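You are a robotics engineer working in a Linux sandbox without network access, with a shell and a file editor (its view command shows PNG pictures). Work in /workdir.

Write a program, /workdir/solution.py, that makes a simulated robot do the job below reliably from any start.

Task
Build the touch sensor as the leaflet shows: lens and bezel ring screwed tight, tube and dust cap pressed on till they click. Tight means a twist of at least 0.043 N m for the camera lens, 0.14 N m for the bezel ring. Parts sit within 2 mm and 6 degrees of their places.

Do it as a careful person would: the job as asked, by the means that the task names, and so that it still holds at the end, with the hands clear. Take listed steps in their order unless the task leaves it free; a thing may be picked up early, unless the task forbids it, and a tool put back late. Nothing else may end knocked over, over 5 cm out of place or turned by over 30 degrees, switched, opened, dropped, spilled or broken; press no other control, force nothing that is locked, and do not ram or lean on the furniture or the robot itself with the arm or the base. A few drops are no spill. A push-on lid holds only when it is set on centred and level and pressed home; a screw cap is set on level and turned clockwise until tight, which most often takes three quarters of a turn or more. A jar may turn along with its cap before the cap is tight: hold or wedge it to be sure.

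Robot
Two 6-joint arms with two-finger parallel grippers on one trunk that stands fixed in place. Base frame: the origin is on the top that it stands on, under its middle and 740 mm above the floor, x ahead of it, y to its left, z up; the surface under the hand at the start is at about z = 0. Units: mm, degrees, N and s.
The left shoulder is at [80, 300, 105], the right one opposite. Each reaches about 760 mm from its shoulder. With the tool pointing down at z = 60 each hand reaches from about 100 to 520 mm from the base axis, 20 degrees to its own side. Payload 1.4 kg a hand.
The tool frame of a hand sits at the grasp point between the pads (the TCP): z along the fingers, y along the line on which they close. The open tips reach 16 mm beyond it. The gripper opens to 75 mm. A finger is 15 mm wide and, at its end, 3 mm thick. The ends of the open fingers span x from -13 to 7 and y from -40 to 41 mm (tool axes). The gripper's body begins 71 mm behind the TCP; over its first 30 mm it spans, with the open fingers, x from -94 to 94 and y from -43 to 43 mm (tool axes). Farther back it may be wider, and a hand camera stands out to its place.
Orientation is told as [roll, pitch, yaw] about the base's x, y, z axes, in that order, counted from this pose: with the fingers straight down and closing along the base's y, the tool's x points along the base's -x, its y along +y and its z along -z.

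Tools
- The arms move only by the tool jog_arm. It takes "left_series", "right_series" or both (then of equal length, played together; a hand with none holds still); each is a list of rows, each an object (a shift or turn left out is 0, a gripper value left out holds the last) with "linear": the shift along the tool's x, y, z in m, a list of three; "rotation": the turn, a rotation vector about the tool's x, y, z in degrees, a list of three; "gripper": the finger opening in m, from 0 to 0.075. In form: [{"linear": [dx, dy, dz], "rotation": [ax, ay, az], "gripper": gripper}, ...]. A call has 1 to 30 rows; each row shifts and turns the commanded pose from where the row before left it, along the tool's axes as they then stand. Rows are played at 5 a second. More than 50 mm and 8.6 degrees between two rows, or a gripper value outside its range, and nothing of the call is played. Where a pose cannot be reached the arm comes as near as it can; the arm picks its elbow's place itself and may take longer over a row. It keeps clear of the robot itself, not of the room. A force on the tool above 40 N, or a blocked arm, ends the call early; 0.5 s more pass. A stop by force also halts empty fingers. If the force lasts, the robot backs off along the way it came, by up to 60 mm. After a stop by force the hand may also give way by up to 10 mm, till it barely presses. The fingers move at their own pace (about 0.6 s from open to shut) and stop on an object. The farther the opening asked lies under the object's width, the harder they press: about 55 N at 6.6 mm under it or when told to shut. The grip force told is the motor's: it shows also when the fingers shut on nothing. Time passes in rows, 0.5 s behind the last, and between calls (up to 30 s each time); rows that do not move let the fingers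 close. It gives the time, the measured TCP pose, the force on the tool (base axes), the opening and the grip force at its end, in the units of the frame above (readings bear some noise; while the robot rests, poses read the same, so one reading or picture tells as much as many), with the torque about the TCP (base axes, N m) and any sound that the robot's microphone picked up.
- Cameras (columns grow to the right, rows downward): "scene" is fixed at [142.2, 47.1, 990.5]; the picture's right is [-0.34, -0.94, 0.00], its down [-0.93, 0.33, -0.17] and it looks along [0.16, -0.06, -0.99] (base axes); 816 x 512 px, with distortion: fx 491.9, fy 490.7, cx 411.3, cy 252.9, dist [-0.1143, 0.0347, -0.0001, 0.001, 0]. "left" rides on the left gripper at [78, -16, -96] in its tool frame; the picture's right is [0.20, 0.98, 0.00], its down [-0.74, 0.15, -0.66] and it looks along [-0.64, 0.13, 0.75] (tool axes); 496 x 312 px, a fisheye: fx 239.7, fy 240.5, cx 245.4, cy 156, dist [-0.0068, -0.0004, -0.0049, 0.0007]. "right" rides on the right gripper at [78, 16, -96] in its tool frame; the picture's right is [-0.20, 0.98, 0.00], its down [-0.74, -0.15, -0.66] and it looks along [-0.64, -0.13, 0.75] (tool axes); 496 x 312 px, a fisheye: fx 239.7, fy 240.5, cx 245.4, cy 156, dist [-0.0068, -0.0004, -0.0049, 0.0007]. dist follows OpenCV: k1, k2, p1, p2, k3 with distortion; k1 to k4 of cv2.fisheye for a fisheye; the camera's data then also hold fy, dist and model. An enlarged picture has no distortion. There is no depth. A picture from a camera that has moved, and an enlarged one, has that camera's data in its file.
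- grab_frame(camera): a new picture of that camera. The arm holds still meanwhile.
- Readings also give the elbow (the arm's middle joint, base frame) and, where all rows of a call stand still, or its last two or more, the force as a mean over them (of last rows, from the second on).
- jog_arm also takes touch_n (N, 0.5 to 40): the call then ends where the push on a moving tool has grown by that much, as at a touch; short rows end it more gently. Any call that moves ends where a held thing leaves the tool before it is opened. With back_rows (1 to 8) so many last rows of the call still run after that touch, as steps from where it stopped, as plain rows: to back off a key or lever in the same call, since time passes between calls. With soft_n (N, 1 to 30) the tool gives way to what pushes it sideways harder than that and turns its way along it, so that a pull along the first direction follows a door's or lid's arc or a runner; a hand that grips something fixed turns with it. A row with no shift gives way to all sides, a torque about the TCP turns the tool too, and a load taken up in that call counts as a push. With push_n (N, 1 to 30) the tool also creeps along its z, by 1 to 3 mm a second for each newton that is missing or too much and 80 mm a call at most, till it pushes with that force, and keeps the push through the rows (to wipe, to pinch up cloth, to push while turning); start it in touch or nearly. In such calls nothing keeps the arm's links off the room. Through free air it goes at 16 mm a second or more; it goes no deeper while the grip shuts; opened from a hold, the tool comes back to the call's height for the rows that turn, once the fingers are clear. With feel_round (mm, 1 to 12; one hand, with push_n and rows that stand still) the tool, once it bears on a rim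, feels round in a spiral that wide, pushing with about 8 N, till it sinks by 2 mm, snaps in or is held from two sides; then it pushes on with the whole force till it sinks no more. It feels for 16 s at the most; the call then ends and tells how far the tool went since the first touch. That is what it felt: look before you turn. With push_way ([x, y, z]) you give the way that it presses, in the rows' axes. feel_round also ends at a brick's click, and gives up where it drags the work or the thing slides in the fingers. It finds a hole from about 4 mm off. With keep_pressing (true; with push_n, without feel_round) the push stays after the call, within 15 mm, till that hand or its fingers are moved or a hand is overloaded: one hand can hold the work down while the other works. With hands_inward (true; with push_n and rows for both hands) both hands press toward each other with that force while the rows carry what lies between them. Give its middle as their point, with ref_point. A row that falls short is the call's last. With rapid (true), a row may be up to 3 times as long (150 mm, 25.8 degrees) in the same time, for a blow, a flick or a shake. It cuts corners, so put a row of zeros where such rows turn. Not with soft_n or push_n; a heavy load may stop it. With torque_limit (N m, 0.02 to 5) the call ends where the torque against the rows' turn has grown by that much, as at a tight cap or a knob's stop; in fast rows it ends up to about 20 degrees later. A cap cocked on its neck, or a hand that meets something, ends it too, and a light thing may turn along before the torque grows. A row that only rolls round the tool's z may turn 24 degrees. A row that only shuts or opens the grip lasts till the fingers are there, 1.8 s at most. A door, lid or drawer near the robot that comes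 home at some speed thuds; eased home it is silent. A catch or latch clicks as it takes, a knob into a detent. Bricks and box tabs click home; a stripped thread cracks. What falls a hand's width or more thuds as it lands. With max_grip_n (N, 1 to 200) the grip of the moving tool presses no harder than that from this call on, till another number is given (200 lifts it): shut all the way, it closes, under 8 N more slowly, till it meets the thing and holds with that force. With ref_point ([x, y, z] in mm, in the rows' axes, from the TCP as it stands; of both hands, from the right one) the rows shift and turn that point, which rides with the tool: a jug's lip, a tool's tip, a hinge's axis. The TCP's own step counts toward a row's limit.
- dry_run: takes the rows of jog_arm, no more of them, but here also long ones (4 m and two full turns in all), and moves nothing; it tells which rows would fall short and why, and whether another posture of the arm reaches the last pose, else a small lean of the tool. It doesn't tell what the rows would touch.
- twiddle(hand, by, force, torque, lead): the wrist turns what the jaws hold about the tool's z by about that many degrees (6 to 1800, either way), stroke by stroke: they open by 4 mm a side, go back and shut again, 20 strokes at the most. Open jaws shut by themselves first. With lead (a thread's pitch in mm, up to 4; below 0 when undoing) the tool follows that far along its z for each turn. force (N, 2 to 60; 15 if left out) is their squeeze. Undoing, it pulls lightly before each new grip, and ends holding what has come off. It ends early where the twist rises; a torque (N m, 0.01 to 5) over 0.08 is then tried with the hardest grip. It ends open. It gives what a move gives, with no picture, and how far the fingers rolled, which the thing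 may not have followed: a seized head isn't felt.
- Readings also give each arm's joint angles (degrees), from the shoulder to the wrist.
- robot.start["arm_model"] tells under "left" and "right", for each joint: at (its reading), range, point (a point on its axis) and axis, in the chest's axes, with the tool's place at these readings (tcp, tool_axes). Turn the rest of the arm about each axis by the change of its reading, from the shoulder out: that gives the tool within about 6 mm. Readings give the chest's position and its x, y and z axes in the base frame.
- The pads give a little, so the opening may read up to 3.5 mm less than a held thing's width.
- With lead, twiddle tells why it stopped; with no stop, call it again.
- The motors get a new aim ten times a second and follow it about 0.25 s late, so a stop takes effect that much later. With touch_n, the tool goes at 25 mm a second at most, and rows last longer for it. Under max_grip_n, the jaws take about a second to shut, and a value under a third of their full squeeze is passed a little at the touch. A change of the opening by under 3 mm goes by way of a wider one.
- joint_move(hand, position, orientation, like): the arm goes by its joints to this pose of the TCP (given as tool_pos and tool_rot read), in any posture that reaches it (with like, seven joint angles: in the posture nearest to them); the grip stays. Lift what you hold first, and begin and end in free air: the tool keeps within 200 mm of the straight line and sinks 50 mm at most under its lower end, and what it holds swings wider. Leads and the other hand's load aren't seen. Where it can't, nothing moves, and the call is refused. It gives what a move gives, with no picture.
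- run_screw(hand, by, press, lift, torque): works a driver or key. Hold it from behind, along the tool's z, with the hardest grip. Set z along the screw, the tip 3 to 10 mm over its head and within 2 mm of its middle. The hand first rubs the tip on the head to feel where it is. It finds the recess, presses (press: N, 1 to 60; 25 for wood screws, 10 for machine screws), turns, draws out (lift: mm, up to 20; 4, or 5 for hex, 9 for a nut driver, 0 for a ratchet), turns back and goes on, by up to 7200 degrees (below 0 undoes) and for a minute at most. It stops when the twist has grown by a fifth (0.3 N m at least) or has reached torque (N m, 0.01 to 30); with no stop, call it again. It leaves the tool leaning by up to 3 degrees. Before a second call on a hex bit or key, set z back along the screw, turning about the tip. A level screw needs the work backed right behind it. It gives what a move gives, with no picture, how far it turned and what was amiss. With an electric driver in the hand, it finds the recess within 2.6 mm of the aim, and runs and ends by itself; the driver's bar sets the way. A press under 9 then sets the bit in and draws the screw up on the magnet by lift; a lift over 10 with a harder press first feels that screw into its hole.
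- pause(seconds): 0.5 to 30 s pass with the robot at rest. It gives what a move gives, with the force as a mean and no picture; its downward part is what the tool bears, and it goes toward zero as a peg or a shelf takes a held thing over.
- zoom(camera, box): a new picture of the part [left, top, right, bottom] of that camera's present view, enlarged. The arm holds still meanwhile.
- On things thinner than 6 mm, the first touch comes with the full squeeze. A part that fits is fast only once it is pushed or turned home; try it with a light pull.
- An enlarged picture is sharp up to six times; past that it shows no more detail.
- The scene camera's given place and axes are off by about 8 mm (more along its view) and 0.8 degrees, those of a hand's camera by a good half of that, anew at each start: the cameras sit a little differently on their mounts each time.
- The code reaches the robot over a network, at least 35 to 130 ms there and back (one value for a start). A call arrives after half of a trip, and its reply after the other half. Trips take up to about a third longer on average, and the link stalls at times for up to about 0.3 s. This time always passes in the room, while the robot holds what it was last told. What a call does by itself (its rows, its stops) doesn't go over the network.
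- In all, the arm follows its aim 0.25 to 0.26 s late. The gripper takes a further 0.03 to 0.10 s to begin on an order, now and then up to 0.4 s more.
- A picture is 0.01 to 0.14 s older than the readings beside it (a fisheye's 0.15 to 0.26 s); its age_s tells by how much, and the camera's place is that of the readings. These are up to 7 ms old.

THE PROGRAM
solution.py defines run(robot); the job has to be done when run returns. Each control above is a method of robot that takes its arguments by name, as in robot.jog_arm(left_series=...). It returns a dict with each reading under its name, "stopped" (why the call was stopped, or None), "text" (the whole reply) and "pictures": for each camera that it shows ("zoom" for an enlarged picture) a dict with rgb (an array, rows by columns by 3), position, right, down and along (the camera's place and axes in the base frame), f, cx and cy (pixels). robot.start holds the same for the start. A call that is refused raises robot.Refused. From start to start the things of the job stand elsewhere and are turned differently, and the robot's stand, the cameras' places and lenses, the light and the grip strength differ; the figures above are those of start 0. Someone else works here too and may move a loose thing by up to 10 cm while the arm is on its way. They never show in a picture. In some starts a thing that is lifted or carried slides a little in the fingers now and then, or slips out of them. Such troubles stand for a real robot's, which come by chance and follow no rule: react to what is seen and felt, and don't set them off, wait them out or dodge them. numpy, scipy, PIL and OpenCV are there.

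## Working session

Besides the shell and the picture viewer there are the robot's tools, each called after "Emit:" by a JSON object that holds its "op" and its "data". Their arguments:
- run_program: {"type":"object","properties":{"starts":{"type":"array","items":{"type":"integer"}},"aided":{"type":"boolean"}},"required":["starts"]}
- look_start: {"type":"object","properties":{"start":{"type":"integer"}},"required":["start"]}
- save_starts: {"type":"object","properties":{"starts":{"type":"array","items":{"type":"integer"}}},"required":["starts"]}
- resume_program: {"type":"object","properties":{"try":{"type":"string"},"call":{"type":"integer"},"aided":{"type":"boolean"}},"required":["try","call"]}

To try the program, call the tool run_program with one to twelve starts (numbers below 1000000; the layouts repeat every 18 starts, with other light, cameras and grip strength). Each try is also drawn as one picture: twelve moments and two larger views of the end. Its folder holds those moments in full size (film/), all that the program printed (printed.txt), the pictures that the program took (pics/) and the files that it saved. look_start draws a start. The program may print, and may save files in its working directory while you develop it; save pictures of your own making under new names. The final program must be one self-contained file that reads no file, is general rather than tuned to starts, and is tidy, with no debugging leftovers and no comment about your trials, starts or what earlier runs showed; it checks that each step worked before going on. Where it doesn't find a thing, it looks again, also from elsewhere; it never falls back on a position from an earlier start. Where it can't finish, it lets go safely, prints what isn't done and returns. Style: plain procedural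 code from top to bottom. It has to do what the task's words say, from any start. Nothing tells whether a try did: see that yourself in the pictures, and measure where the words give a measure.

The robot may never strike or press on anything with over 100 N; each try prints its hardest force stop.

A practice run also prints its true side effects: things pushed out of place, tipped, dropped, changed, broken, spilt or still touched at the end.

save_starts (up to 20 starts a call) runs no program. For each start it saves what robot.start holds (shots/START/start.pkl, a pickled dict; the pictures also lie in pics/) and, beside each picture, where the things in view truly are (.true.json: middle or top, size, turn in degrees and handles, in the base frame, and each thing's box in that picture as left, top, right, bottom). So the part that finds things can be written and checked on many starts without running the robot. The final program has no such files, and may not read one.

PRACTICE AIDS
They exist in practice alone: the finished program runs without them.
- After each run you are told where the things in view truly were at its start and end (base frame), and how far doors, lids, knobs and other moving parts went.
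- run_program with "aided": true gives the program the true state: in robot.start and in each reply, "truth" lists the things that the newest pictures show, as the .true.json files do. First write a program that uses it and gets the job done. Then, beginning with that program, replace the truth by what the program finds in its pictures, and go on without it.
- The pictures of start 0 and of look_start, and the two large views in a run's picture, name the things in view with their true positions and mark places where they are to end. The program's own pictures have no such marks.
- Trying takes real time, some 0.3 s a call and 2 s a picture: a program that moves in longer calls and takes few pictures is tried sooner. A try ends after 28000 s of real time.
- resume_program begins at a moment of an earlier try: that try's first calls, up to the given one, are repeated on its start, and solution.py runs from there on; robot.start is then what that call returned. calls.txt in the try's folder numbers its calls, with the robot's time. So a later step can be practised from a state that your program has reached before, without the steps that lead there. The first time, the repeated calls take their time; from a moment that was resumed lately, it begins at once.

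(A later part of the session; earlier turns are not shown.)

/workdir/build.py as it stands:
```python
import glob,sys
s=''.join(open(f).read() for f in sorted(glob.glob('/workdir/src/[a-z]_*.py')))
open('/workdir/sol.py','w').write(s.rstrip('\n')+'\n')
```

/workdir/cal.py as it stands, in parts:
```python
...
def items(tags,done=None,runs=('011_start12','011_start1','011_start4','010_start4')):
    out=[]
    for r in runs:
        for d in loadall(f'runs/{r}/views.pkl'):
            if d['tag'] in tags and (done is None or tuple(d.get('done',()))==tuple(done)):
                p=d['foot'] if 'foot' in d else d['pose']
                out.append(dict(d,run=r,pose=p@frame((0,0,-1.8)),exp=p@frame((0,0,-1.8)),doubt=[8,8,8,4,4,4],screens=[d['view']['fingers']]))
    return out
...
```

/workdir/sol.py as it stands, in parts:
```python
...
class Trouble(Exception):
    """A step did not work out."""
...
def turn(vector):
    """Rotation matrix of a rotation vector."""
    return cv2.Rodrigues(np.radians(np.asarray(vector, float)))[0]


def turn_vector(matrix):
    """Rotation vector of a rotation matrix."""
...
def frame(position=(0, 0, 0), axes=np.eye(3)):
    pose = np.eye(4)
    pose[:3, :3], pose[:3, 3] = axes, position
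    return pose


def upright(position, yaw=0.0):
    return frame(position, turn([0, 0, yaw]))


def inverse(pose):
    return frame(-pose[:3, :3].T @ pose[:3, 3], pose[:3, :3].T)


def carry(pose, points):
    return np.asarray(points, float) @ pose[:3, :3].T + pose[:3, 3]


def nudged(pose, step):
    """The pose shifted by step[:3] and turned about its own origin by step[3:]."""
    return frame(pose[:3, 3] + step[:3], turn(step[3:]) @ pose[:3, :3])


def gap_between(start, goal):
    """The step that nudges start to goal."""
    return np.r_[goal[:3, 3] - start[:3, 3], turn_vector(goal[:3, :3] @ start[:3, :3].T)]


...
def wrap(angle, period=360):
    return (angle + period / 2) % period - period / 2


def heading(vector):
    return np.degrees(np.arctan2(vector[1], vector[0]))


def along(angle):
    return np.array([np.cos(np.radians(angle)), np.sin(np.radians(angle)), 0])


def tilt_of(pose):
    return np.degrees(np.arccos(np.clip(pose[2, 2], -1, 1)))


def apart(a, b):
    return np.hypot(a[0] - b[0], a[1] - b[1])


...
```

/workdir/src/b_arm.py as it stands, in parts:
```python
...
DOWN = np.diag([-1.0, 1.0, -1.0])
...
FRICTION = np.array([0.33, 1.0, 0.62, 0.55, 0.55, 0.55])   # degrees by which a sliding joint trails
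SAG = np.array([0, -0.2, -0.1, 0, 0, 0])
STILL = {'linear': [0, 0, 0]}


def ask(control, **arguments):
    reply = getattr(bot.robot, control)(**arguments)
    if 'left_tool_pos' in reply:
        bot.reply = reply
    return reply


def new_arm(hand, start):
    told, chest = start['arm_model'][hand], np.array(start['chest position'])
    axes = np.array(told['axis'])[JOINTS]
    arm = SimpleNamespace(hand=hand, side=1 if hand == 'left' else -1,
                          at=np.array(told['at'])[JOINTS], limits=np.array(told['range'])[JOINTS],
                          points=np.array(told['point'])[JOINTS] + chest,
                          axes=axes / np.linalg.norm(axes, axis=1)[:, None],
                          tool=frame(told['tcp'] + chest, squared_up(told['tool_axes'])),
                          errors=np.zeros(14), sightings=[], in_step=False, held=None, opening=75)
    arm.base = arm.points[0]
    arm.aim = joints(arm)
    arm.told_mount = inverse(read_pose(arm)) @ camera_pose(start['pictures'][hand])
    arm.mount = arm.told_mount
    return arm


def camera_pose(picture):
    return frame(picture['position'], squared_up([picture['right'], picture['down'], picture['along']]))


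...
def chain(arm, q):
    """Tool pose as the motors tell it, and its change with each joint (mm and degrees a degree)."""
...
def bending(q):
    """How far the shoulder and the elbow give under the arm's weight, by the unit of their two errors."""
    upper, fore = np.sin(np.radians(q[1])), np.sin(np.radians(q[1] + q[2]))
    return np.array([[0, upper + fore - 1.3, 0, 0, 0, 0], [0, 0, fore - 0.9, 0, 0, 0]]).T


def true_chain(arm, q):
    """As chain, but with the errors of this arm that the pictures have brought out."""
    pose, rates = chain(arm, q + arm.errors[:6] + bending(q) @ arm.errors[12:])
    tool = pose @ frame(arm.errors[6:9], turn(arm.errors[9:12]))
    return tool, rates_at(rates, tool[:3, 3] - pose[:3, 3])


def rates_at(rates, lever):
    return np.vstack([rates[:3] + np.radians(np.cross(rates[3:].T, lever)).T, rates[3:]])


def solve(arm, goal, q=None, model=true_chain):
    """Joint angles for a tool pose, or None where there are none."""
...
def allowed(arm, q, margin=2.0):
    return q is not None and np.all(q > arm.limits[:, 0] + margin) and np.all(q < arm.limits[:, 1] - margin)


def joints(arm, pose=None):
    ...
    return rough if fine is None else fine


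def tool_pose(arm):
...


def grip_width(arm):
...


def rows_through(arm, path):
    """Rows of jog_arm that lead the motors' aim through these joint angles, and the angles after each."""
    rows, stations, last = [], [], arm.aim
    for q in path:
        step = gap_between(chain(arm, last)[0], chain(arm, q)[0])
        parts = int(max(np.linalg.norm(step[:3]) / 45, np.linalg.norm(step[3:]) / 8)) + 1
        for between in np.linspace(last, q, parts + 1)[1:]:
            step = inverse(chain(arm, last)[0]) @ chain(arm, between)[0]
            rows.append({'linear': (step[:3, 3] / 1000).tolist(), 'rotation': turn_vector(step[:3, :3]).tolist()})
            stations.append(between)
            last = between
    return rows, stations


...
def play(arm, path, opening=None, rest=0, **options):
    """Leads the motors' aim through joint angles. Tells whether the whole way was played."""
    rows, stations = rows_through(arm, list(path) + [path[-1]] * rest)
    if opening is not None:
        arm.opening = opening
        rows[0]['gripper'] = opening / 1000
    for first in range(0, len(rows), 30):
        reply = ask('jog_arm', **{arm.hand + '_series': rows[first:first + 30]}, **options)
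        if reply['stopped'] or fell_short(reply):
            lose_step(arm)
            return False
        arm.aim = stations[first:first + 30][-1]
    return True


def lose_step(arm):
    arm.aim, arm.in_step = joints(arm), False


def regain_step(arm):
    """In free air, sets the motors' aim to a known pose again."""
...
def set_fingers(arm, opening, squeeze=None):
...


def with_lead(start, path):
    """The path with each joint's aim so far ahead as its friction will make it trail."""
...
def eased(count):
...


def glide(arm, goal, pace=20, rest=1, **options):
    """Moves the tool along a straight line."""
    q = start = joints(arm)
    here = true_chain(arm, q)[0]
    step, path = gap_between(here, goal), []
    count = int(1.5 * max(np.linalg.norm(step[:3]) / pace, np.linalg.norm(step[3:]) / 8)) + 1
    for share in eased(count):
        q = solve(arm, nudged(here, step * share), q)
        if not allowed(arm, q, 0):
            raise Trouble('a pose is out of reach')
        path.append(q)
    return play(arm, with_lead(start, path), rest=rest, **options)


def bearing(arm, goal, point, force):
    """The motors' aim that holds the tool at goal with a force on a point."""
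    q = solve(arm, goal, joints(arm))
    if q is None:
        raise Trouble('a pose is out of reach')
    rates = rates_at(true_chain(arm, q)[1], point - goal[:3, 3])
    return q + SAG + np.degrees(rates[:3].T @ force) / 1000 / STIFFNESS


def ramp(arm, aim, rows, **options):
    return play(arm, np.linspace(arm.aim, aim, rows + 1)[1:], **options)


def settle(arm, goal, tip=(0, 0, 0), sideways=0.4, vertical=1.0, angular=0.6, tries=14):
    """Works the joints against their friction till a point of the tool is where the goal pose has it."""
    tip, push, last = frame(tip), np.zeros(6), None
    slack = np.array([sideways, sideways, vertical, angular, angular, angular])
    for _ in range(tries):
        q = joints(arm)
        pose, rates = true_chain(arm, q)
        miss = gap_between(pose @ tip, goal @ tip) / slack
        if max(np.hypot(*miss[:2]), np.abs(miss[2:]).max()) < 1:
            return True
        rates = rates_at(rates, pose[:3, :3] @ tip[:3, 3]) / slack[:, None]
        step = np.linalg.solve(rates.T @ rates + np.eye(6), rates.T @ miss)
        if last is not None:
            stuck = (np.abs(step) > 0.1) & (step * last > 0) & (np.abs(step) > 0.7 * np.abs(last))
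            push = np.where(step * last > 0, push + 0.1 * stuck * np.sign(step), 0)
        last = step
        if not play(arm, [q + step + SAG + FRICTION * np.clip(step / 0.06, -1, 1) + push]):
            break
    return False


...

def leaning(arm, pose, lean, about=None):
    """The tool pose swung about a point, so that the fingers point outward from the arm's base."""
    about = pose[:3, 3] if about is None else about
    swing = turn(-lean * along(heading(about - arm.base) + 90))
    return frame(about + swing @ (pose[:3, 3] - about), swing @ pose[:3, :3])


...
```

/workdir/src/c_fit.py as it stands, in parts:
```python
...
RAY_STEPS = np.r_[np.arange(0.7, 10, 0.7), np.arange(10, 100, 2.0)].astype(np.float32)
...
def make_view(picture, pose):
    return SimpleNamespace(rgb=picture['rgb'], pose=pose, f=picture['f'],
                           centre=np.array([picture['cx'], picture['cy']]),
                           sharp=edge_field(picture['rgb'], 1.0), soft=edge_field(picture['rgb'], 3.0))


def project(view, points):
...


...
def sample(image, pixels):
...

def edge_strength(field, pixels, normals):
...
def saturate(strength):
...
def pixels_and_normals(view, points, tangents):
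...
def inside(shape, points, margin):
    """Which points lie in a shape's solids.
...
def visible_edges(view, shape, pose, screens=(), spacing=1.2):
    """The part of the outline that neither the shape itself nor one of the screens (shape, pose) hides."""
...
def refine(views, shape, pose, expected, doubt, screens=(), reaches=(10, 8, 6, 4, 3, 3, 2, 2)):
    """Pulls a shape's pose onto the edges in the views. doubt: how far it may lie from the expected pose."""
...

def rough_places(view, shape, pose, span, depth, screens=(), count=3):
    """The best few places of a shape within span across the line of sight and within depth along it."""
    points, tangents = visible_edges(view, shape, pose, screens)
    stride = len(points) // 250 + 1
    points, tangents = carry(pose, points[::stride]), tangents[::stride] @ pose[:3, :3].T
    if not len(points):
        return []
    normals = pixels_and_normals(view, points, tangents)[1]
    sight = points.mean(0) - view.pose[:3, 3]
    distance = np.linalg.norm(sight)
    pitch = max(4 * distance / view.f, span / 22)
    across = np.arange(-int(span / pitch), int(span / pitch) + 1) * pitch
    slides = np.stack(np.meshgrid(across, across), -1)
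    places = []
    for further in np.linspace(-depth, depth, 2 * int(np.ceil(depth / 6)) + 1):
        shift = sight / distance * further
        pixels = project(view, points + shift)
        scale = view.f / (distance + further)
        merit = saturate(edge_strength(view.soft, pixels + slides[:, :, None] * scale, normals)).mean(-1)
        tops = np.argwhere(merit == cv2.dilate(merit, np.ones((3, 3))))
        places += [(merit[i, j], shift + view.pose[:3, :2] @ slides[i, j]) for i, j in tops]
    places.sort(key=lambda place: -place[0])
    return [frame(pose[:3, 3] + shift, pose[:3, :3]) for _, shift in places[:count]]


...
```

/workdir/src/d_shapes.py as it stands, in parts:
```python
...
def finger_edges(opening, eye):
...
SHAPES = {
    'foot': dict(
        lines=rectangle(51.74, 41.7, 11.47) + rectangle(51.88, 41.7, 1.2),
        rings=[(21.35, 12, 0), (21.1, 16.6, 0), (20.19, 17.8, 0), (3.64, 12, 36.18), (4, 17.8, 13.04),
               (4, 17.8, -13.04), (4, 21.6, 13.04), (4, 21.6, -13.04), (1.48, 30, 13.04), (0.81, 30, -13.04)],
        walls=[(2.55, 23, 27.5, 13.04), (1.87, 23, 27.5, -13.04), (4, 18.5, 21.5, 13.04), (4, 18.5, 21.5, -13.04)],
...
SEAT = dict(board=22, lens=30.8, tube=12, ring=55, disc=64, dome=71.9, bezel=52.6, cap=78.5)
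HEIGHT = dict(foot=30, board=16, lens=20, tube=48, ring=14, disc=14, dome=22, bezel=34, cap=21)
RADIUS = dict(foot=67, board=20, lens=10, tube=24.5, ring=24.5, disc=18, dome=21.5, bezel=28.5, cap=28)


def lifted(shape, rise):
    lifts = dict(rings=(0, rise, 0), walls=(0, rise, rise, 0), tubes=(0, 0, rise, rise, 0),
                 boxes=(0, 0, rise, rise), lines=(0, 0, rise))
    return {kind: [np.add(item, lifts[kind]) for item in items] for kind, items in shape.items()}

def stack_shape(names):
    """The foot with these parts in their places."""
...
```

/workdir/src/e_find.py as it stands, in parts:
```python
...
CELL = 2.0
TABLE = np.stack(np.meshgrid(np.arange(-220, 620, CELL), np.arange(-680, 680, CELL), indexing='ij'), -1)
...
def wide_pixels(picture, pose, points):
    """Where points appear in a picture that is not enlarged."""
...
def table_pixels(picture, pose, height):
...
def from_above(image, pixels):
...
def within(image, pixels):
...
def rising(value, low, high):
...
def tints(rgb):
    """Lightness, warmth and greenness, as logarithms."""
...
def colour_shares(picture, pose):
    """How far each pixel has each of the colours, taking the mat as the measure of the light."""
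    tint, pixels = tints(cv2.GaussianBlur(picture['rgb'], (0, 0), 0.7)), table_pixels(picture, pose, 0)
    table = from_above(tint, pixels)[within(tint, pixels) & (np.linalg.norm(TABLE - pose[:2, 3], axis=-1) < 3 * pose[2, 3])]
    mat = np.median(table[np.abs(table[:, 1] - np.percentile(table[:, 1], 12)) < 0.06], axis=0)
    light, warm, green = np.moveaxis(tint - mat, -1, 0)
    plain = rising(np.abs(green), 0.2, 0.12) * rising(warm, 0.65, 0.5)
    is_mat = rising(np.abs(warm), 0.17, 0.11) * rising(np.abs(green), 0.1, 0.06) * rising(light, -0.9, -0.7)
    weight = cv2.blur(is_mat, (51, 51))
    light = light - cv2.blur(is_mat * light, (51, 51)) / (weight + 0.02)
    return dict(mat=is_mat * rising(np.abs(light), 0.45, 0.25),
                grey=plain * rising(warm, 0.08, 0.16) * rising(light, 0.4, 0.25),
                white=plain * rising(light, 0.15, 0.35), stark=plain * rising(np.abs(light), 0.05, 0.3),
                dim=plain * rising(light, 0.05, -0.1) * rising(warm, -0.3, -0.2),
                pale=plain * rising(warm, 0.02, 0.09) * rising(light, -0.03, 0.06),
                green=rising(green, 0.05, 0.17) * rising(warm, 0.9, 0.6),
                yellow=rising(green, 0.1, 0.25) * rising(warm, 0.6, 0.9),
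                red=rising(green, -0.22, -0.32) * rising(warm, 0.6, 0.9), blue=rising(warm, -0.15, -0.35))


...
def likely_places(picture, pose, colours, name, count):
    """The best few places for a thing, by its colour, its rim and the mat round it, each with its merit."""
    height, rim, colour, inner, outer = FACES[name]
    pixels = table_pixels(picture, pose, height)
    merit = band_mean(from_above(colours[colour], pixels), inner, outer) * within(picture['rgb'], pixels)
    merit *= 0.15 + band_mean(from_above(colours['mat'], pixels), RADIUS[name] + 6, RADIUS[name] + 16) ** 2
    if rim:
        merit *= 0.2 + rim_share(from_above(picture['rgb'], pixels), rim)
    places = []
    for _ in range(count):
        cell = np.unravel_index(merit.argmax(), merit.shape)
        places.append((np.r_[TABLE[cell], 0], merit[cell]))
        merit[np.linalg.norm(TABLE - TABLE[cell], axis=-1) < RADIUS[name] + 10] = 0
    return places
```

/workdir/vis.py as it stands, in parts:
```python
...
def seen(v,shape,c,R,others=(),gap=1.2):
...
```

```bash
cd /workdir; df -h . | tail -1; du -sh runs; cp -r src old/src_before_layers
python3 - <<'E'
s=open('src/b_arm.py').read()
s=s.replace("errors=np.zeros(14), sightings=[], in_step=False, held=None, opening=75)","errors=np.zeros(17), sightings=[], anchors=[], in_step=False, holding=None, held=None)")
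s=s.replace("""bending(q) @ arm.errors[12:])
    tool = pose @ frame(arm.errors[6:9], turn(arm.errors[9:12]))
    return tool, rates_at(rates, tool[:3, 3] - pose[:3, 3])""","""bending(q) @ arm.errors[12:14])
    tool = pose @ frame(arm.errors[6:9], turn(arm.errors[9:12]))
    return frame(arm.errors[14:]) @ tool, rates_at(rates, tool[:3, 3] - pose[:3, 3])""")
i=s.index("def rows_through");j=s.index("def lose_step")
s=s[:i]+'''def row_between(arm, start, end):
    step = inverse(chain(arm, start)[0]) @ chain(arm, end)[0]
    return {'linear': (step[:3, 3] / 1000).tolist(), 'rotation': turn_vector(step[:3, :3]).tolist()}


def size_of(row):
    """How many rows of the greatest length a row amounts to."""
    return max(np.linalg.norm(row['linear']) / 0.045, np.linalg.norm(row['rotation']) / 8.2)


def fell_short(reply):
    return any('out of reach' in key or 'fall short' in key for key in reply)


def passable(arm, path):
    """Whether the arm could go through these joint angles without meeting its limits or the robot."""
    stations = [arm.aim] + list(path[::-(len(path) // 30 + 1)][::-1])
    rows = [row_between(arm, start, end) for start, end in zip(stations, stations[1:])]
    try:
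        return not fell_short(ask('dry_run', **{arm.hand + '_series': rows}))
    except bot.robot.Refused:
        return False


def play(arm, path, rest=0, **options):
    """Leads the motors' aim through joint angles. Tells whether the whole way was played."""
    stations = [arm.aim]
    for q in list(path) + [path[-1]] * rest:
        parts = int(size_of(row_between(arm, stations[-1], q))) + 1
        stations += list(np.linspace(stations[-1], q, parts + 1)[1:])
    for first in range(0, len(stations) - 1, 30):
        leg = stations[first:first + 31]
        rows = [row_between(arm, start, end) for start, end in zip(leg, leg[1:])]
        reply = ask('jog_arm', **{arm.hand + '_series': rows}, **options)
        arm.aim = leg[-1]
        cut_short = reply['stopped'] or fell_short(reply)
        if cut_short:
            lose_step(arm)
        if arm.holding and not grips(arm, arm.holding):
            raise Trouble(f'the {arm.holding} has slipped out')
        if cut_short:
            return False
    return True


def follow(arm, path, rest=0):
    if not play(arm, path, rest):
        raise Trouble(bot.reply['stopped'] or 'a move fell short')


def grips(arm, name):
    return -5 < grip_width(arm) - WIDTH[name] < 3


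'''+s[j:]
s=s.replace("    arm.opening = opening\n    limit","    limit")
i=s.index("def glide");j=s.index("def bearing")
s=s[:i]+'''def postures(arm, poses):
    """Joint angles for each tool pose. Where one is too far or high, the fingers lean outward as little as needed."""
    path, lean = [], 0
    for pose in poses:
        for lean in range(max(0, lean - 4), 61, 2):
            swing = turn(-lean * along(heading(pose[:3, 3] - arm.base) + 90))
            q = solve(arm, frame(pose[:3, 3], swing @ pose[:3, :3]), path[-1] if path else None)
            if allowed(arm, q):
                break
        else:
            raise Trouble('a pose is out of reach')
        path.append(q)
    return path


def glide(arm, goal, pace=20, rest=2):
    """Moves the tool along a straight line, by about pace mm a row."""
    here = tool_pose(arm)
    step = gap_between(here, goal)
    count = int(1.5 * max(np.linalg.norm(step[:3]) / pace, np.linalg.norm(step[3:]) / 7.5)) + 1
    follow(arm, with_lead(joints(arm), postures(arm, [nudged(here, step * share) for share in eased(count)])), rest)


def raised(pose, rise):
    return frame((0, 0, rise)) @ pose


'''+s[j:]
i=s.index("def ramp");j=s.index("def settle")
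s=s[:i]+'''def ramp(arm, aim, rows):
    follow(arm, np.linspace(arm.aim, aim, rows + 1)[1:])


def relax(arm, rows=1):
    """Aims the motors where the arm is, so that it neither presses nor creeps."""
    ramp(arm, joints(arm) + SAG, rows)


'''+s[j:]
s=s.replace("""np.abs(miss[2:]).max()) < 1:
            return True
""","""np.abs(miss[2:]).max()) < 1:
            break
""").replace("""        if not play(arm, [q + step + SAG + FRICTION * np.clip(step / 0.06, -1, 1) + push]):
            break
    return False
""","""        follow(arm, [q + step + SAG + FRICTION * np.clip(step / 0.06, -1, 1) + push])
    relax(arm)
    trace('settled', _, gap_between(tool_pose(arm) @ tip, goal @ tip))
""")
s=s[:s.index("def leaning")].rstrip('\n')+'\n\n'
s=s.replace("STILL = {'linear': [0, 0, 0]}\n","")
open('src/b_arm.py','w').write(s)

s=open('src/c_fit.py').read()
i=s.index("def rough_places")
s=s[:i]+'''def rough_places(view, shape, pose, span, depth, screens=()):
    """Likely places of a shape within span across the line of sight and depth along it, each after its merit."""
    points, tangents = visible_edges(view, shape, pose, screens)
    stride = len(points) // 250 + 1
    points, tangents = carry(pose, points[::stride]), tangents[::stride] @ pose[:3, :3].T
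    if not len(points):
        return []
    normals = pixels_and_normals(view, points, tangents)[1]
    sight = points.mean(0) - view.pose[:3, 3]
    distance = np.linalg.norm(sight)
    pitch = max(4 * distance / view.f, span / 22)
    across = np.arange(-int(span / pitch), int(span / pitch) + 1) * pitch
    slides = np.stack(np.meshgrid(across, across), -1)
    places = []
    for further in np.linspace(-depth, depth, 2 * int(np.ceil(depth / (0.035 * distance))) + 1):
        shift = sight / distance * further
        pixels = project(view, points + shift)
        scale = view.f / (distance + further)
        merit = saturate(edge_strength(view.soft, pixels + slides[:, :, None] * scale, normals)).mean(-1)
        tops = np.argwhere((merit == cv2.dilate(merit, np.ones((3, 3)))) & (merit > 0.8 * merit.max()))
        places += [(merit[i, j], frame(shift + view.pose[:3, :2] @ slides[i, j]) @ pose) for i, j in tops]
    return places


def best_few(candidates, count):
    return sorted(candidates, key=lambda candidate: -candidate[0])[:count]


def fit(views, shape, expected, span, depth, swing, screens=(), yaws=(0,), count=3):
    """Finds a shape near its expected pose. Gives the pose and how well its edges agree (0 to 1)."""
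    doubt = [max(span, depth)] * 3 + [swing, swing, swing + 2]
    starts = [place for yaw in yaws
              for place in rough_places(views[0], shape, expected @ upright((0, 0, 0), yaw), span, depth, screens)]
    found = [refine(views, shape, start, frame(expected[:3, 3], start[:3, :3]), doubt, screens)
             for _, start in best_few(starts, count)]
    return max(found, key=lambda pair: pair[1], default=(expected, 0.0))

'''
open('src/c_fit.py','w').write(s)

s=open('src/d_shapes.py').read()
s=s.replace("""disc=18, dome=21.5, bezel=28.5, cap=28)
""","""disc=18, dome=21.5, bezel=28.5, cap=28)
# Where the fingers take a thing: its width there, and the height of the fingertips over its underside.
WIDTH = dict(foot=43, board=15.5, lens=20, tube=49, ring=49, disc=36, dome=43, bezel=57, cap=56)
TIPS = dict(foot=12, board=6.5, lens=10.5, tube=26, ring=7, disc=7.5, dome=3, bezel=11, cap=7)
# The yellow marks, which belong on the same side.
MARKS = dict(foot=(36.2, 0, 12), board=(12.1, -6.9, 3.2))
""")
s=s.rstrip('\n')+'''


def shape_of(name):
    return stack_shape(bot.done) if name == 'foot' else SHAPES[name]


def height_of(name):
    return max([HEIGHT[name]] + [SEAT[part] + HEIGHT[part] for part in bot.done if name == 'foot'])

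'''
open('src/d_shapes.py','w').write(s)
s=open('src/e_find.py').read()
s=s.replace("rising(np.abs(warm), 0.17, 0.11)","rising(np.abs(warm), 0.14, 0.08)")
s=s.replace("""    table = from_above(tint, pixels)[within(tint, pixels) & (np.linalg.norm(TABLE - pose[:2, 3], axis=-1) < 3 * pose[2, 3])]
""","""    near = np.linalg.norm(TABLE - pose[:2, 3], axis=-1) < 2 * pose[2, 3]
    table = from_above(tint, pixels)[within(tint, pixels) & near]
""")
s=s.replace('"""The best few places for a thing, by its colour, its rim and the mat round it, each with its merit."""','"""The best few places for a thing, by its colour, its rim and the mat round it, each after its merit."""')
s=s.replace("places.append((np.r_[TABLE[cell], 0], merit[cell]))","places.append((merit[cell], upright((*TABLE[cell], 0))))")
open('src/e_find.py','w').write(s.rstrip('\n')+'\n\n')
E
cat > src/f_look.py <<'E'

# ---------------------------------------------------------------- looking closely

AGREES = 0.35
ERROR_DOUBT = np.array([1, 2, 2, 2.5, 2.5, 2.5, 3, 3, 3, 1, 1, 1, 0.7, 0.7, 20, 20, 2])


def enlarge(camera, pose, middle, radius):
    """An enlarged picture of what lies within radius of a point."""
    lens = bot.robot.start['pictures'][camera]
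    height, width = lens['rgb'].shape[:2]
    u, v = np.clip(wide_pixels(lens, pose, middle), 20, (width - 20, height - 20))
    half = max(26 if camera in HANDS else 50, lens['f'] * np.arctan(radius / np.linalg.norm(middle - pose[:3, 3])))
    box = [max(0, u - half), max(0, v - half), min(width, u + half), min(height, v + half)]
    return ask('zoom', camera=camera, box=[int(side) for side in box])['pictures']['zoom']


def hand_view(arm, middle, radius):
    """A close view by a hand's camera, with the arm's joints and the tool's pose as they were then."""
    picture = enlarge(arm.hand, tool_pose(arm) @ arm.mount, middle, radius)
    q = joints(arm, camera_pose(picture) @ inverse(arm.told_mount))
    tool = true_chain(arm, q)[0]
    view = make_view(picture, tool @ arm.mount)
    view.q, view.tool, view.screens = q, tool, [(dict(fingers=grip_width(arm)), tool)]
    return view


def view_of(arm, name, pose, span):
    height = height_of(name)
    return hand_view(arm, carry(pose, (0, 0, 0.45 * height)), 1.05 * RADIUS[name] + 0.15 * height + span)


def find_mount(arm):
    """Measures where the camera sits relative to the fingertips."""
    shifts = []
    for opening in (50, 62, 75):
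        set_fingers(arm, opening)
        view = hand_view(arm, tool_pose(arm)[:3, 3], opening / 2 + 22)
        view.pose = arm.told_mount
        shape = finger_edges(opening, view.pose[:3, 3])
        found = [refine([view], shape, start, frame(), [6, 6, 6, 0.2, 0.2, 0.2])
                 for _, start in best_few(rough_places(view, shape, frame(), 12, 12), 6)]
        shifts.append(gap_between(frame(), max(found, key=lambda pair: pair[1], default=(frame(), 0))[0]))
    arm.mount = inverse(nudged(frame(), np.median(shifts, axis=0))) @ arm.told_mount
    trace('mount', np.array(shifts)[:, :3].ravel())


def learn_errors(arm):
    """Finds the arm's errors that best put each sighted thing level on the table and in one place.

    An anchor is the place of a thing as the scene camera saw it, or None.
    """
    count, size = len(ERROR_DOUBT), len(ERROR_DOUBT) + 3 * len(arm.anchors)
    places = {}
    for round_ in range(4):
        normal = np.diag(np.r_[1 / ERROR_DOUBT ** 2, np.full(size - count, 1e-9)])
        right = np.r_[-arm.errors / ERROR_DOUBT ** 2, np.zeros(size - count)]
        for q, in_tool, index, doubt in arm.sightings:
            tool, rates = true_chain(arm, q)
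            pose, slot = tool @ in_tool, count + 3 * index
            place = places.setdefault(index, np.r_[pose[:2, 3], heading(pose[:3, 0])])
            rates = np.hstack([rates, np.kron(np.eye(2), tool[:3, :3]), rates @ bending(q), np.eye(6, 3),
                               np.zeros((6, size - count))])
            rates = rates_at(rates, pose[:3, 3] - tool[:3, 3])
            rates[[0, 1, 5], [slot, slot + 1, slot + 2]] = -1
            miss = np.r_[place[:2] - pose[:2, 3], -pose[2, 3], np.degrees(np.cross(pose[:3, 2], (0, 0, 1))[:2]),
                         wrap(place[2] - heading(pose[:3, 0]))]
            trust = 1 / doubt ** 2 / (1 + (round_ > 0) * np.sum((miss / doubt) ** 2) / 16)
            normal += rates.T @ (rates * trust[:, None])
            right += rates.T @ (miss * trust)
        for index, anchor in enumerate(arm.anchors):
            if anchor is not None and index in places:
                slots, miss = [count + 3 * index, count + 3 * index + 1], anchor - places[index][:2]
                trust = 1 / (25 + (round_ > 0) * miss @ miss / 4)
                normal[slots, slots] += trust
                right[slots] += trust * miss
        step = np.linalg.solve(normal, right)
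        arm.errors = arm.errors + step[:count]
        for index in places:
            places[index] = places[index] + step[count + 3 * index:][:3]


def take_note(arm, name, view, pose):
    """Keeps a hand's sight of a thing, learns from it where the thing stands on the table, and gives its pose."""
    in_tool = inverse(view.tool) @ pose
    if not arm.sightings or (abs(pose[2, 3]) < (9 if len(arm.anchors) > 1 else 25) and tilt_of(pose) < 12):
        tilt = 0.4 if name == 'foot' else 1.2
        doubt = np.array([1, 1, 1.5, tilt, tilt, tilt if name in MARKS else 1e3])
        arm.sightings.append((view.q, in_tool, len(arm.anchors) - 1, doubt))
        learn_errors(arm)
    bot.places[name] = true_chain(arm, view.q)[0] @ in_tool
    return bot.places[name]


def marked_way_round(view, name, pose):
    """The pose, or the pose turned half round, whichever has the yellow mark in its place."""
    votes = []
    for side in (1, -1):
        spot = carry(pose, np.multiply(MARKS[name], (side, side, 1)))
        sight = view.pose[:3, 3] - spot
        ray = spot + RAY_STEPS[1:, None] * sight / np.linalg.norm(sight)
        hidden = any(inside(shape, carry(inverse(place), ray), 0).any()
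                     for shape, place in [(shape_of(name), pose)] + view.screens)
        patch = spot + np.array([(x, y, 0) for x in (-1.5, 0, 1.5) for y in (-1.5, 0, 1.5)])
        _, warm, green = tints(sample(view.rgb, project(view, patch))).T
        yellow = np.percentile(rising(warm, 0.3, 0.6) * rising(green, 0, 0.1), 70)
        votes.append(yellow if hidden else 2 * yellow - 0.5)
    trace('mark', name, np.array(votes))
    return pose if votes[0] >= votes[1] - 0.1 else pose @ upright((0, 0, 0), 180)


def recognise(view, name, near, span, depth, swing, yaw_doubt):
    """The pose of a thing that is thought to be near a pose, or None where the view does not show it there."""
    step = 4 if name == 'foot' else 10
    yaws = np.arange(-(yaw_doubt // step), yaw_doubt // step + 1) * step if name in MARKS else (0,)
    pose, agreement = fit([view], shape_of(name), near, span, depth, swing, view.screens, yaws, 3 + len(yaws) // 8)
    trace('recognise', name, span, gap_between(near, pose), agreement, keep=(view, shape_of(name), pose))
    if agreement < AGREES:
        return None
    return marked_way_round(view, name, pose) if name in MARKS else pose


def look_again(arm, name, span):
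    """Measures a thing's pose afresh where it was just seen."""
    view = view_of(arm, name, bot.places[name], span)
    view.screens += held_screen(arm, view)
    pose = recognise(view, name, bot.places[name], span, span, 2, 0)
    if pose is None:
        raise Trouble(f'the {name} is no longer where it was seen')
    return take_note(arm, name, view, pose)


def held_screen(arm, view):
    return [(SHAPES[arm.holding], view.tool @ arm.held)] if arm.holding else []


def places_to_try(arm, name):
    """Where a hand's camera may find a thing, with the doubt of its yaw: first as last known, then by its looks."""
    believed = bot.places.get(name)
    if believed is not None:
        yield believed, 10
    picture, camera = ask('grab_frame', camera=arm.hand)['pictures'][arm.hand], tool_pose(arm) @ arm.mount
    for merit, place in likely_places(picture, camera, colour_shares(picture, camera), name, 5):
        trace('candidate', name, place[:2, 3], merit)
        if merit > 0.08 and apart(place[:3, 3], camera[:3, 3]) < 300:
            yield place @ upright((0, 0, 0), 0 if believed is None else heading(believed[:3, 0])), 90


def locate(arm, name):
    """Looks for a thing with a hand's camera. Gives its pose, or None."""
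    for place, yaw_doubt in places_to_try(arm, name):
        view = view_of(arm, name, place, 16)
        view.screens += held_screen(arm, view)
        pose = recognise(view, name, place, 14, 20, 3, yaw_doubt)
        if pose is not None:
            anchor = bot.scene_places.get(name)
            if anchor is not None and apart(anchor, pose[:3, 3]) > (30 if arm.sightings else 60):
                anchor = bot.scene_places[name] = None
            arm.anchors.append(anchor)
            return take_note(arm, name, view, pose)
    return None

E
cat > src/g_travel.py <<'E'

# ---------------------------------------------------------------- the map of the table, and ways over it

PLAN = TABLE[::2, ::2]
TALL, LOW = 80, 28      # the heights taken for large and for small things that are not known


def distances(point):
    return np.linalg.norm(PLAN - point[:2], axis=-1)


def footprint(name, pose, margin=0):
    if name != 'foot':
        return distances(pose[:3, 3]) < RADIUS[name] + margin
    local = (PLAN - pose[:2, 3]) @ turn([0, 0, heading(pose[:3, 0])])[:2, :2]
    return np.all(np.abs(local) < (52 + margin, 42 + margin), axis=-1)


def height_map(without=None):
    """How high things stand on the table. Whatever has not been seen to be bare mat counts as an obstacle."""
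    bare = cv2.morphologyEx(cv2.medianBlur(bot.mat.astype(np.uint8), 3), cv2.MORPH_OPEN, np.ones((4, 4)))
    _, blobs, sizes, _ = cv2.connectedComponentsWithStats(1 - bare)
    small = sizes[blobs, cv2.CC_STAT_AREA] < (70 / (2 * CELL)) ** 2
    robot = (distances(np.zeros(2)) < 75) | np.any([distances(arm.base) < 135 for arm in bot.arms], axis=0)
    heights = np.where(small | robot, LOW, TALL) * (1.0 - bare)
    for name, pose in bot.places.items():
        if name == 'foot' != without:
            heights = np.maximum(heights, 12 * footprint(name, pose))
            heights = np.maximum(heights, height_of(name) * (distances(pose[:3, 3]) < 29))
        elif name != without:
            heights = np.maximum(heights, (pose[2, 3] + HEIGHT[name]) * footprint(name, pose))
    return heights


def stance(arm, pose):
    """A tool pose as its distance and direction from the arm's base, its height, its twist and its tilt."""
    azimuth, yaw = heading(pose[:3, 3] - arm.base), heading(pose[:3, 1]) - 90
    tilt = turn_vector(turn([0, 0, -yaw]) @ pose[:3, :3] @ DOWN)
    return np.r_[apart(pose[:3, 3], arm.base), azimuth, pose[2, 3], wrap(yaw - azimuth), tilt]


def pose_at(arm, distance, azimuth, height, twist=0, *tilt):
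    return frame((*(arm.base + distance * along(azimuth))[:2], height),
                 turn([0, 0, azimuth + twist]) @ turn(tilt or (0, 0, 0)) @ DOWN)


def safe_heights(arm, spots):
    """The heights of the TCP at which the hand, with what it holds, clears the things round these spots."""
    if arm.holding:
        below, floor, radius = arm.held[2, 3] + (30 if arm.holding == 'foot' else 16), 22, RADIUS[arm.holding] + 30
    else:
        below, floor, radius = 16 + 20, 52, 65
    heights = height_map()
    return np.array([heights[distances(spot) < max(radius, 55)].max(initial=floor) + below for spot in spots])


def paced(stances):
    """The line through these stances in steps of one row, starting and ending gently."""
    steps = np.abs(np.diff(stances, axis=0))
    yaw_steps = np.abs(np.diff(stances[:, 1] + stances[:, 3]))
    rows = np.max([np.hypot(steps[:, 0], np.radians(steps[:, 1]) * stances[1:, 0]) / 36, steps[:, 2] / 26,
                   steps[:, 3:].max(1) / 8, yaw_steps / 7.5], axis=0)
    rows = np.r_[0, np.cumsum(rows + 1e-6)]
    if rows[-1] < 0.05:
        return []
    moments = eased(int(1.5 * rows[-1]) + 1) * rows[-1]
    return list(np.array([np.interp(moments, rows, column) for column in stances.T]).T)


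def route(arm, goal, then=()):
    """Joint angles that lead up, over the things on the table and down to goal, or None where there is no way.

    then: tool poses that must be in reach from there on.
    """
    start, end = stance(arm, tool_pose(arm)), stance(arm, goal)
    shares = np.linspace(0, 1, 25)
    for middle in (260, 200, 150, 330):
        way = start + shares[:, None] * (end - start)
        way[:, 0] += (middle - way[:, 0]) * min(1, abs(end[1] - start[1]) / 70) * np.sin(np.pi * shares)
        spots = np.array([pose_at(arm, *step)[:2, 3] for step in way])
        gone = np.r_[0, np.cumsum(np.linalg.norm(np.diff(spots, axis=0), axis=1))]
        needed = np.maximum(safe_heights(arm, spots), min(start[2], end[2]))
        needed[[0, -1]] = np.maximum(needed[[0, -1]], (start[2], end[2]))
        way[:, 2] = (needed - np.abs(gone[:, None] - gone)).max(1)
        steps = paced(np.array([start, way[0]])) + paced(way) + paced(np.array([way[-1], end])) + [end]
        try:
            path = postures(arm, [pose_at(arm, *step) for step in steps] + list(then))
        except Trouble:
            continue
        if passable(arm, path):
            return path[:len(steps)]
        if abs(end[1] - start[1]) < 15:
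            break
    return None


def travel(arm, goal, path=None):
    """Takes a hand to a pose, with the other one out of its way."""
    make_way_for(arm)
    regain_step(arm)
    path = path or route(arm, goal)
    if path is None:
        raise Trouble('there is no way to a pose')
    arm.parked = False
    follow(arm, with_lead(joints(arm), path), rest=2)


def park(arm, azimuth=70):
    """Swings an arm out to its own side."""
    regain_step(arm)
    for twist in (0, 60, -60):
        path = route(arm, pose_at(arm, 240, azimuth * arm.side, 130, twist))
        if path:
            arm.parked = play(arm, with_lead(joints(arm), path), rest=1)
            return


def make_way_for(working=None):
    for arm in bot.arms:
        if arm is not working and not arm.parked:
            park(arm)


# ---------------------------------------------------------------- searching

def scan_scene(picture, names):
    """Adds a picture of the scene camera to the map, and notes the places of those things that it shows."""
    camera = camera_pose(picture)
    colours, pixels = colour_shares(picture, camera), table_pixels(picture, camera, 0)
    bot.mat |= (from_above(colours['mat'], pixels) * within(picture['rgb'], pixels) > 0.6)[::2, ::2]
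    for name in names:
        for merit, place in likely_places(picture, camera, colours, name, 4):
            taken = any(apart(place[:3, 3], pose[:3, 3]) < 15 for other, pose in bot.places.items() if other != 'foot')
            trace('scene', name, place[:2, 3], merit, taken)
            if merit < 0.1 or taken:
                continue
            close = enlarge('scene', camera, carry(place, (0, 0, 10)), 90)
            view = make_view(close, camera_pose(close))
            pose = recognise(view, name, place, 12, 0, 0.5, 90)
            if pose is not None:
                sight = pose[:3, 3] - camera[:3, 3]
                spot, yaw = pose[:3, 3] - sight * pose[2, 3] / sight[2], heading(pose[:3, 0])
                bot.places[name], bot.scene_places[name] = upright(spot, yaw), spot[:2]
                for height in (0, HEIGHT[name] / 2, HEIGHT[name]):
                    bot.mat |= footprint(name, upright(spot - sight * height / sight[2], yaw), 7)
                break


def missing(names):
    return [name for name in names if name not in bot.places]


def search(names):
    """Finds things with the scene camera, with the arms in one place and another, and at last with the hands."""
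    for azimuth in (70, 5):
        if missing(names):
            for arm in bot.arms:
                if azimuth != 70 or not arm.parked:
                    park(arm, azimuth)
                    arm.parked &= azimuth == 70
            scan_scene(ask('grab_frame', camera='scene')['pictures']['scene'], missing(names))
    for arm in bot.arms:
        for azimuth, twist in ((55, -70), (0, -70), (0, 0), (-50, 0), (-50, -70), (20, 70)):
            goal = pose_at(arm, 215, azimuth * arm.side, 125, twist * arm.side)
            if missing(names) and route(arm, goal):
                travel(arm, goal)
                for name in missing(names):
                    locate(arm, name)
    if missing(names):
        raise Trouble('not found: ' + ', '.join(missing(names)))

E
python3 - <<'E'
s=open('/workdir/src/c_fit.py').read()
s=s.replace("""centre=np.array([picture['cx'], picture['cy']]),
""","""centre=np.array([picture['cx'], picture['cy']]), screens=[],
""")
open('/workdir/src/c_fit.py','w').write(s)
s=open('/workdir/src/b_arm.py').read()
s=s.replace("anchors=[], in_step=False, holding=None, held=None)","anchors=[], in_step=False, parked=False,\n                          holding=None, held=None)")
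open('/workdir/src/b_arm.py','w').write(s)
E
```

```text
/dev/vda        252G  3.9G   78G   5% /
1.5G	runs
```

```bash
cd /workdir; ls -la src; python3 build.py && python3 -c "import sol; print('ok')"; sed -n '/^def row_between/,$p' src/b_arm.py
```

```text
total 68
drwxr-xr-x 2 agent agent  4096 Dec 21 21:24 .
drwxr-xr-x 9 agent agent  4096 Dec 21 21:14 ..
-rw-r--r-- 1 agent agent  2268 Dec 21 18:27 a_base.py
-rw-r--r-- 1 agent agent 10325 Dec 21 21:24 b_arm.py
-rw-r--r-- 1 agent agent 10348 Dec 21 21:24 c_fit.py
-rw-r--r-- 1 agent agent  5350 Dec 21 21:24 d_shapes.py
-rw-r--r-- 1 agent agent  5140 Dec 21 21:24 e_find.py
-rw-r--r-- 1 agent agent  8185 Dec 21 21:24 f_look.py
-rw-r--r-- 1 agent agent  7686 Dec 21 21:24 g_travel.py
ok
def row_between(arm, start, end):
    step = inverse(chain(arm, start)[0]) @ chain(arm, end)[0]
    return {'linear': (step[:3, 3] / 1000).tolist(), 'rotation': turn_vector(step[:3, :3]).tolist()}


def size_of(row):
    """How many rows of the greatest length a row amounts to."""
    return max(np.linalg.norm(row['linear']) / 0.045, np.linalg.norm(row['rotation']) / 8.2)


def fell_short(reply):
    return any('out of reach' in key or 'fall short' in key for key in reply)


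def passable(arm, path):
    """Whether the arm could go through these joint angles without meeting its limits or the robot."""
    stations = [arm.aim] + list(path[::-(len(path) // 30 + 1)][::-1])
    rows = [row_between(arm, start, end) for start, end in zip(stations, stations[1:])]
    try:
        return not fell_short(ask('dry_run', **{arm.hand + '_series': rows}))
    except bot.robot.Refused:
        return False


def play(arm, path, rest=0, **options):
    """Leads the motors' aim through joint angles. Tells whether the whole way was played."""
    stations = [arm.aim]
    for q in list(path) + [path[-1]] * rest:
        parts = int(size_of(row_between(arm, stations[-1], q))) + 1
        stations += list(np.linspace(stations[-1], q, parts + 1)[1:])
    for first in range(0, len(stations) - 1, 30):
        leg = stations[first:first + 31]
        rows = [row_between(arm, start, end) for start, end in zip(leg, leg[1:])]
        reply = ask('jog_arm', **{arm.hand + '_series': rows}, **options)
        arm.aim = leg[-1]
        cut_short = reply['stopped'] or fell_short(reply)
        if cut_short:
            lose_step(arm)
        if arm.holding and not grips(arm, arm.holding):
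            raise Trouble(f'the {arm.holding} has slipped out')
        if cut_short:
            return False
    return True


def follow(arm, path, rest=0):
    if not play(arm, path, rest):
        raise Trouble(bot.reply['stopped'] or 'a move fell short')


def grips(arm, name):
    return -5 < grip_width(arm) - WIDTH[name] < 3


def lose_step(arm):
    arm.aim, arm.in_step = joints(arm), False


def regain_step(arm):
    """In free air, sets the motors' aim to a known pose again."""
    if arm.in_step:
        return
    hand, q = arm.hand, joints(arm)
    try:
        ask('joint_move', hand=hand, position=bot.reply[hand + '_tool_pos'],
            orientation=bot.reply[hand + '_tool_rot'], like=bot.reply[hand + '_joint angles'])
        arm.aim, arm.in_step = q, True
    except bot.robot.Refused:
        pass


def set_fingers(arm, opening, squeeze=None):
    limit = {} if squeeze is None else {'max_grip_n': squeeze}
    ask('jog_arm', **{arm.hand + '_series': [{'gripper': opening / 1000}]}, **limit)


def with_lead(start, path):
    """The path with each joint's aim so far ahead as its friction will make it trail."""
    led, way, last = [], np.zeros(6), start
    for q in path:
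        way = np.clip(way + (q - last) / 0.15, -1, 1)
        led.append(q + SAG + way * FRICTION)
        last = q
    return led


def eased(count):
    return (1 - np.cos(np.pi * np.arange(1, count + 1) / count)) / 2


def postures(arm, poses):
    """Joint angles for each tool pose. Where one is too far or high, the fingers lean outward as little as needed."""
    path, lean = [], 0
    for pose in poses:
        for lean in range(max(0, lean - 4), 61, 2):
            swing = turn(-lean * along(heading(pose[:3, 3] - arm.base) + 90))
            q = solve(arm, frame(pose[:3, 3], swing @ pose[:3, :3]), path[-1] if path else None)
            if allowed(arm, q):
                break
        else:
            raise Trouble('a pose is out of reach')
        path.append(q)
    return path


def glide(arm, goal, pace=20, rest=2):
    """Moves the tool along a straight line, by about pace mm a row."""
    here = tool_pose(arm)
    step = gap_between(here, goal)
    count = int(1.5 * max(np.linalg.norm(step[:3]) / pace, np.linalg.norm(step[3:]) / 7.5)) + 1
    follow(arm, with_lead(joints(arm), postures(arm, [nudged(here, step * share) for share in eased(count)])), rest)


def raised(pose, rise):
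    return frame((0, 0, rise)) @ pose


def bearing(arm, goal, point, force):
    """The motors' aim that holds the tool at goal with a force on a point."""
    q = solve(arm, goal, joints(arm))
    if q is None:
        raise Trouble('a pose is out of reach')
    rates = rates_at(true_chain(arm, q)[1], point - goal[:3, 3])
    return q + SAG + np.degrees(rates[:3].T @ force) / 1000 / STIFFNESS


def ramp(arm, aim, rows):
    follow(arm, np.linspace(arm.aim, aim, rows + 1)[1:])


def relax(arm, rows=1):
    """Aims the motors where the arm is, so that it neither presses nor creeps."""
    ramp(arm, joints(arm) + SAG, rows)


def settle(arm, goal, tip=(0, 0, 0), sideways=0.4, vertical=1.0, angular=0.6, tries=14):
    """Works the joints against their friction till a point of the tool is where the goal pose has it."""
    tip, push, last = frame(tip), np.zeros(6), None
    slack = np.array([sideways, sideways, vertical, angular, angular, angular])
    for _ in range(tries):
        q = joints(arm)
        pose, rates = true_chain(arm, q)
        miss = gap_between(pose @ tip, goal @ tip) / slack
        if max(np.hypot(*miss[:2]), np.abs(miss[2:]).max()) < 1:
            break
        rates = rates_at(rates, pose[:3, :3] @ tip[:3, 3]) / slack[:, None]
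        step = np.linalg.solve(rates.T @ rates + np.eye(6), rates.T @ miss)
        if last is not None:
            stuck = (np.abs(step) > 0.1) & (step * last > 0) & (np.abs(step) > 0.7 * np.abs(last))
            push = np.where(step * last > 0, push + 0.1 * stuck * np.sign(step), 0)
        last = step
        follow(arm, [q + step + SAG + FRICTION * np.clip(step / 0.06, -1, 1) + push])
    relax(arm)
    trace('settled', _, gap_between(tool_pose(arm) @ tip, goal @ tip))


def hand_pose(position, yaw):
    """Fingers down; at yaw 0 the camera looks along the base's x."""
    return frame(position, turn([0, 0, yaw]) @ DOWN)
```

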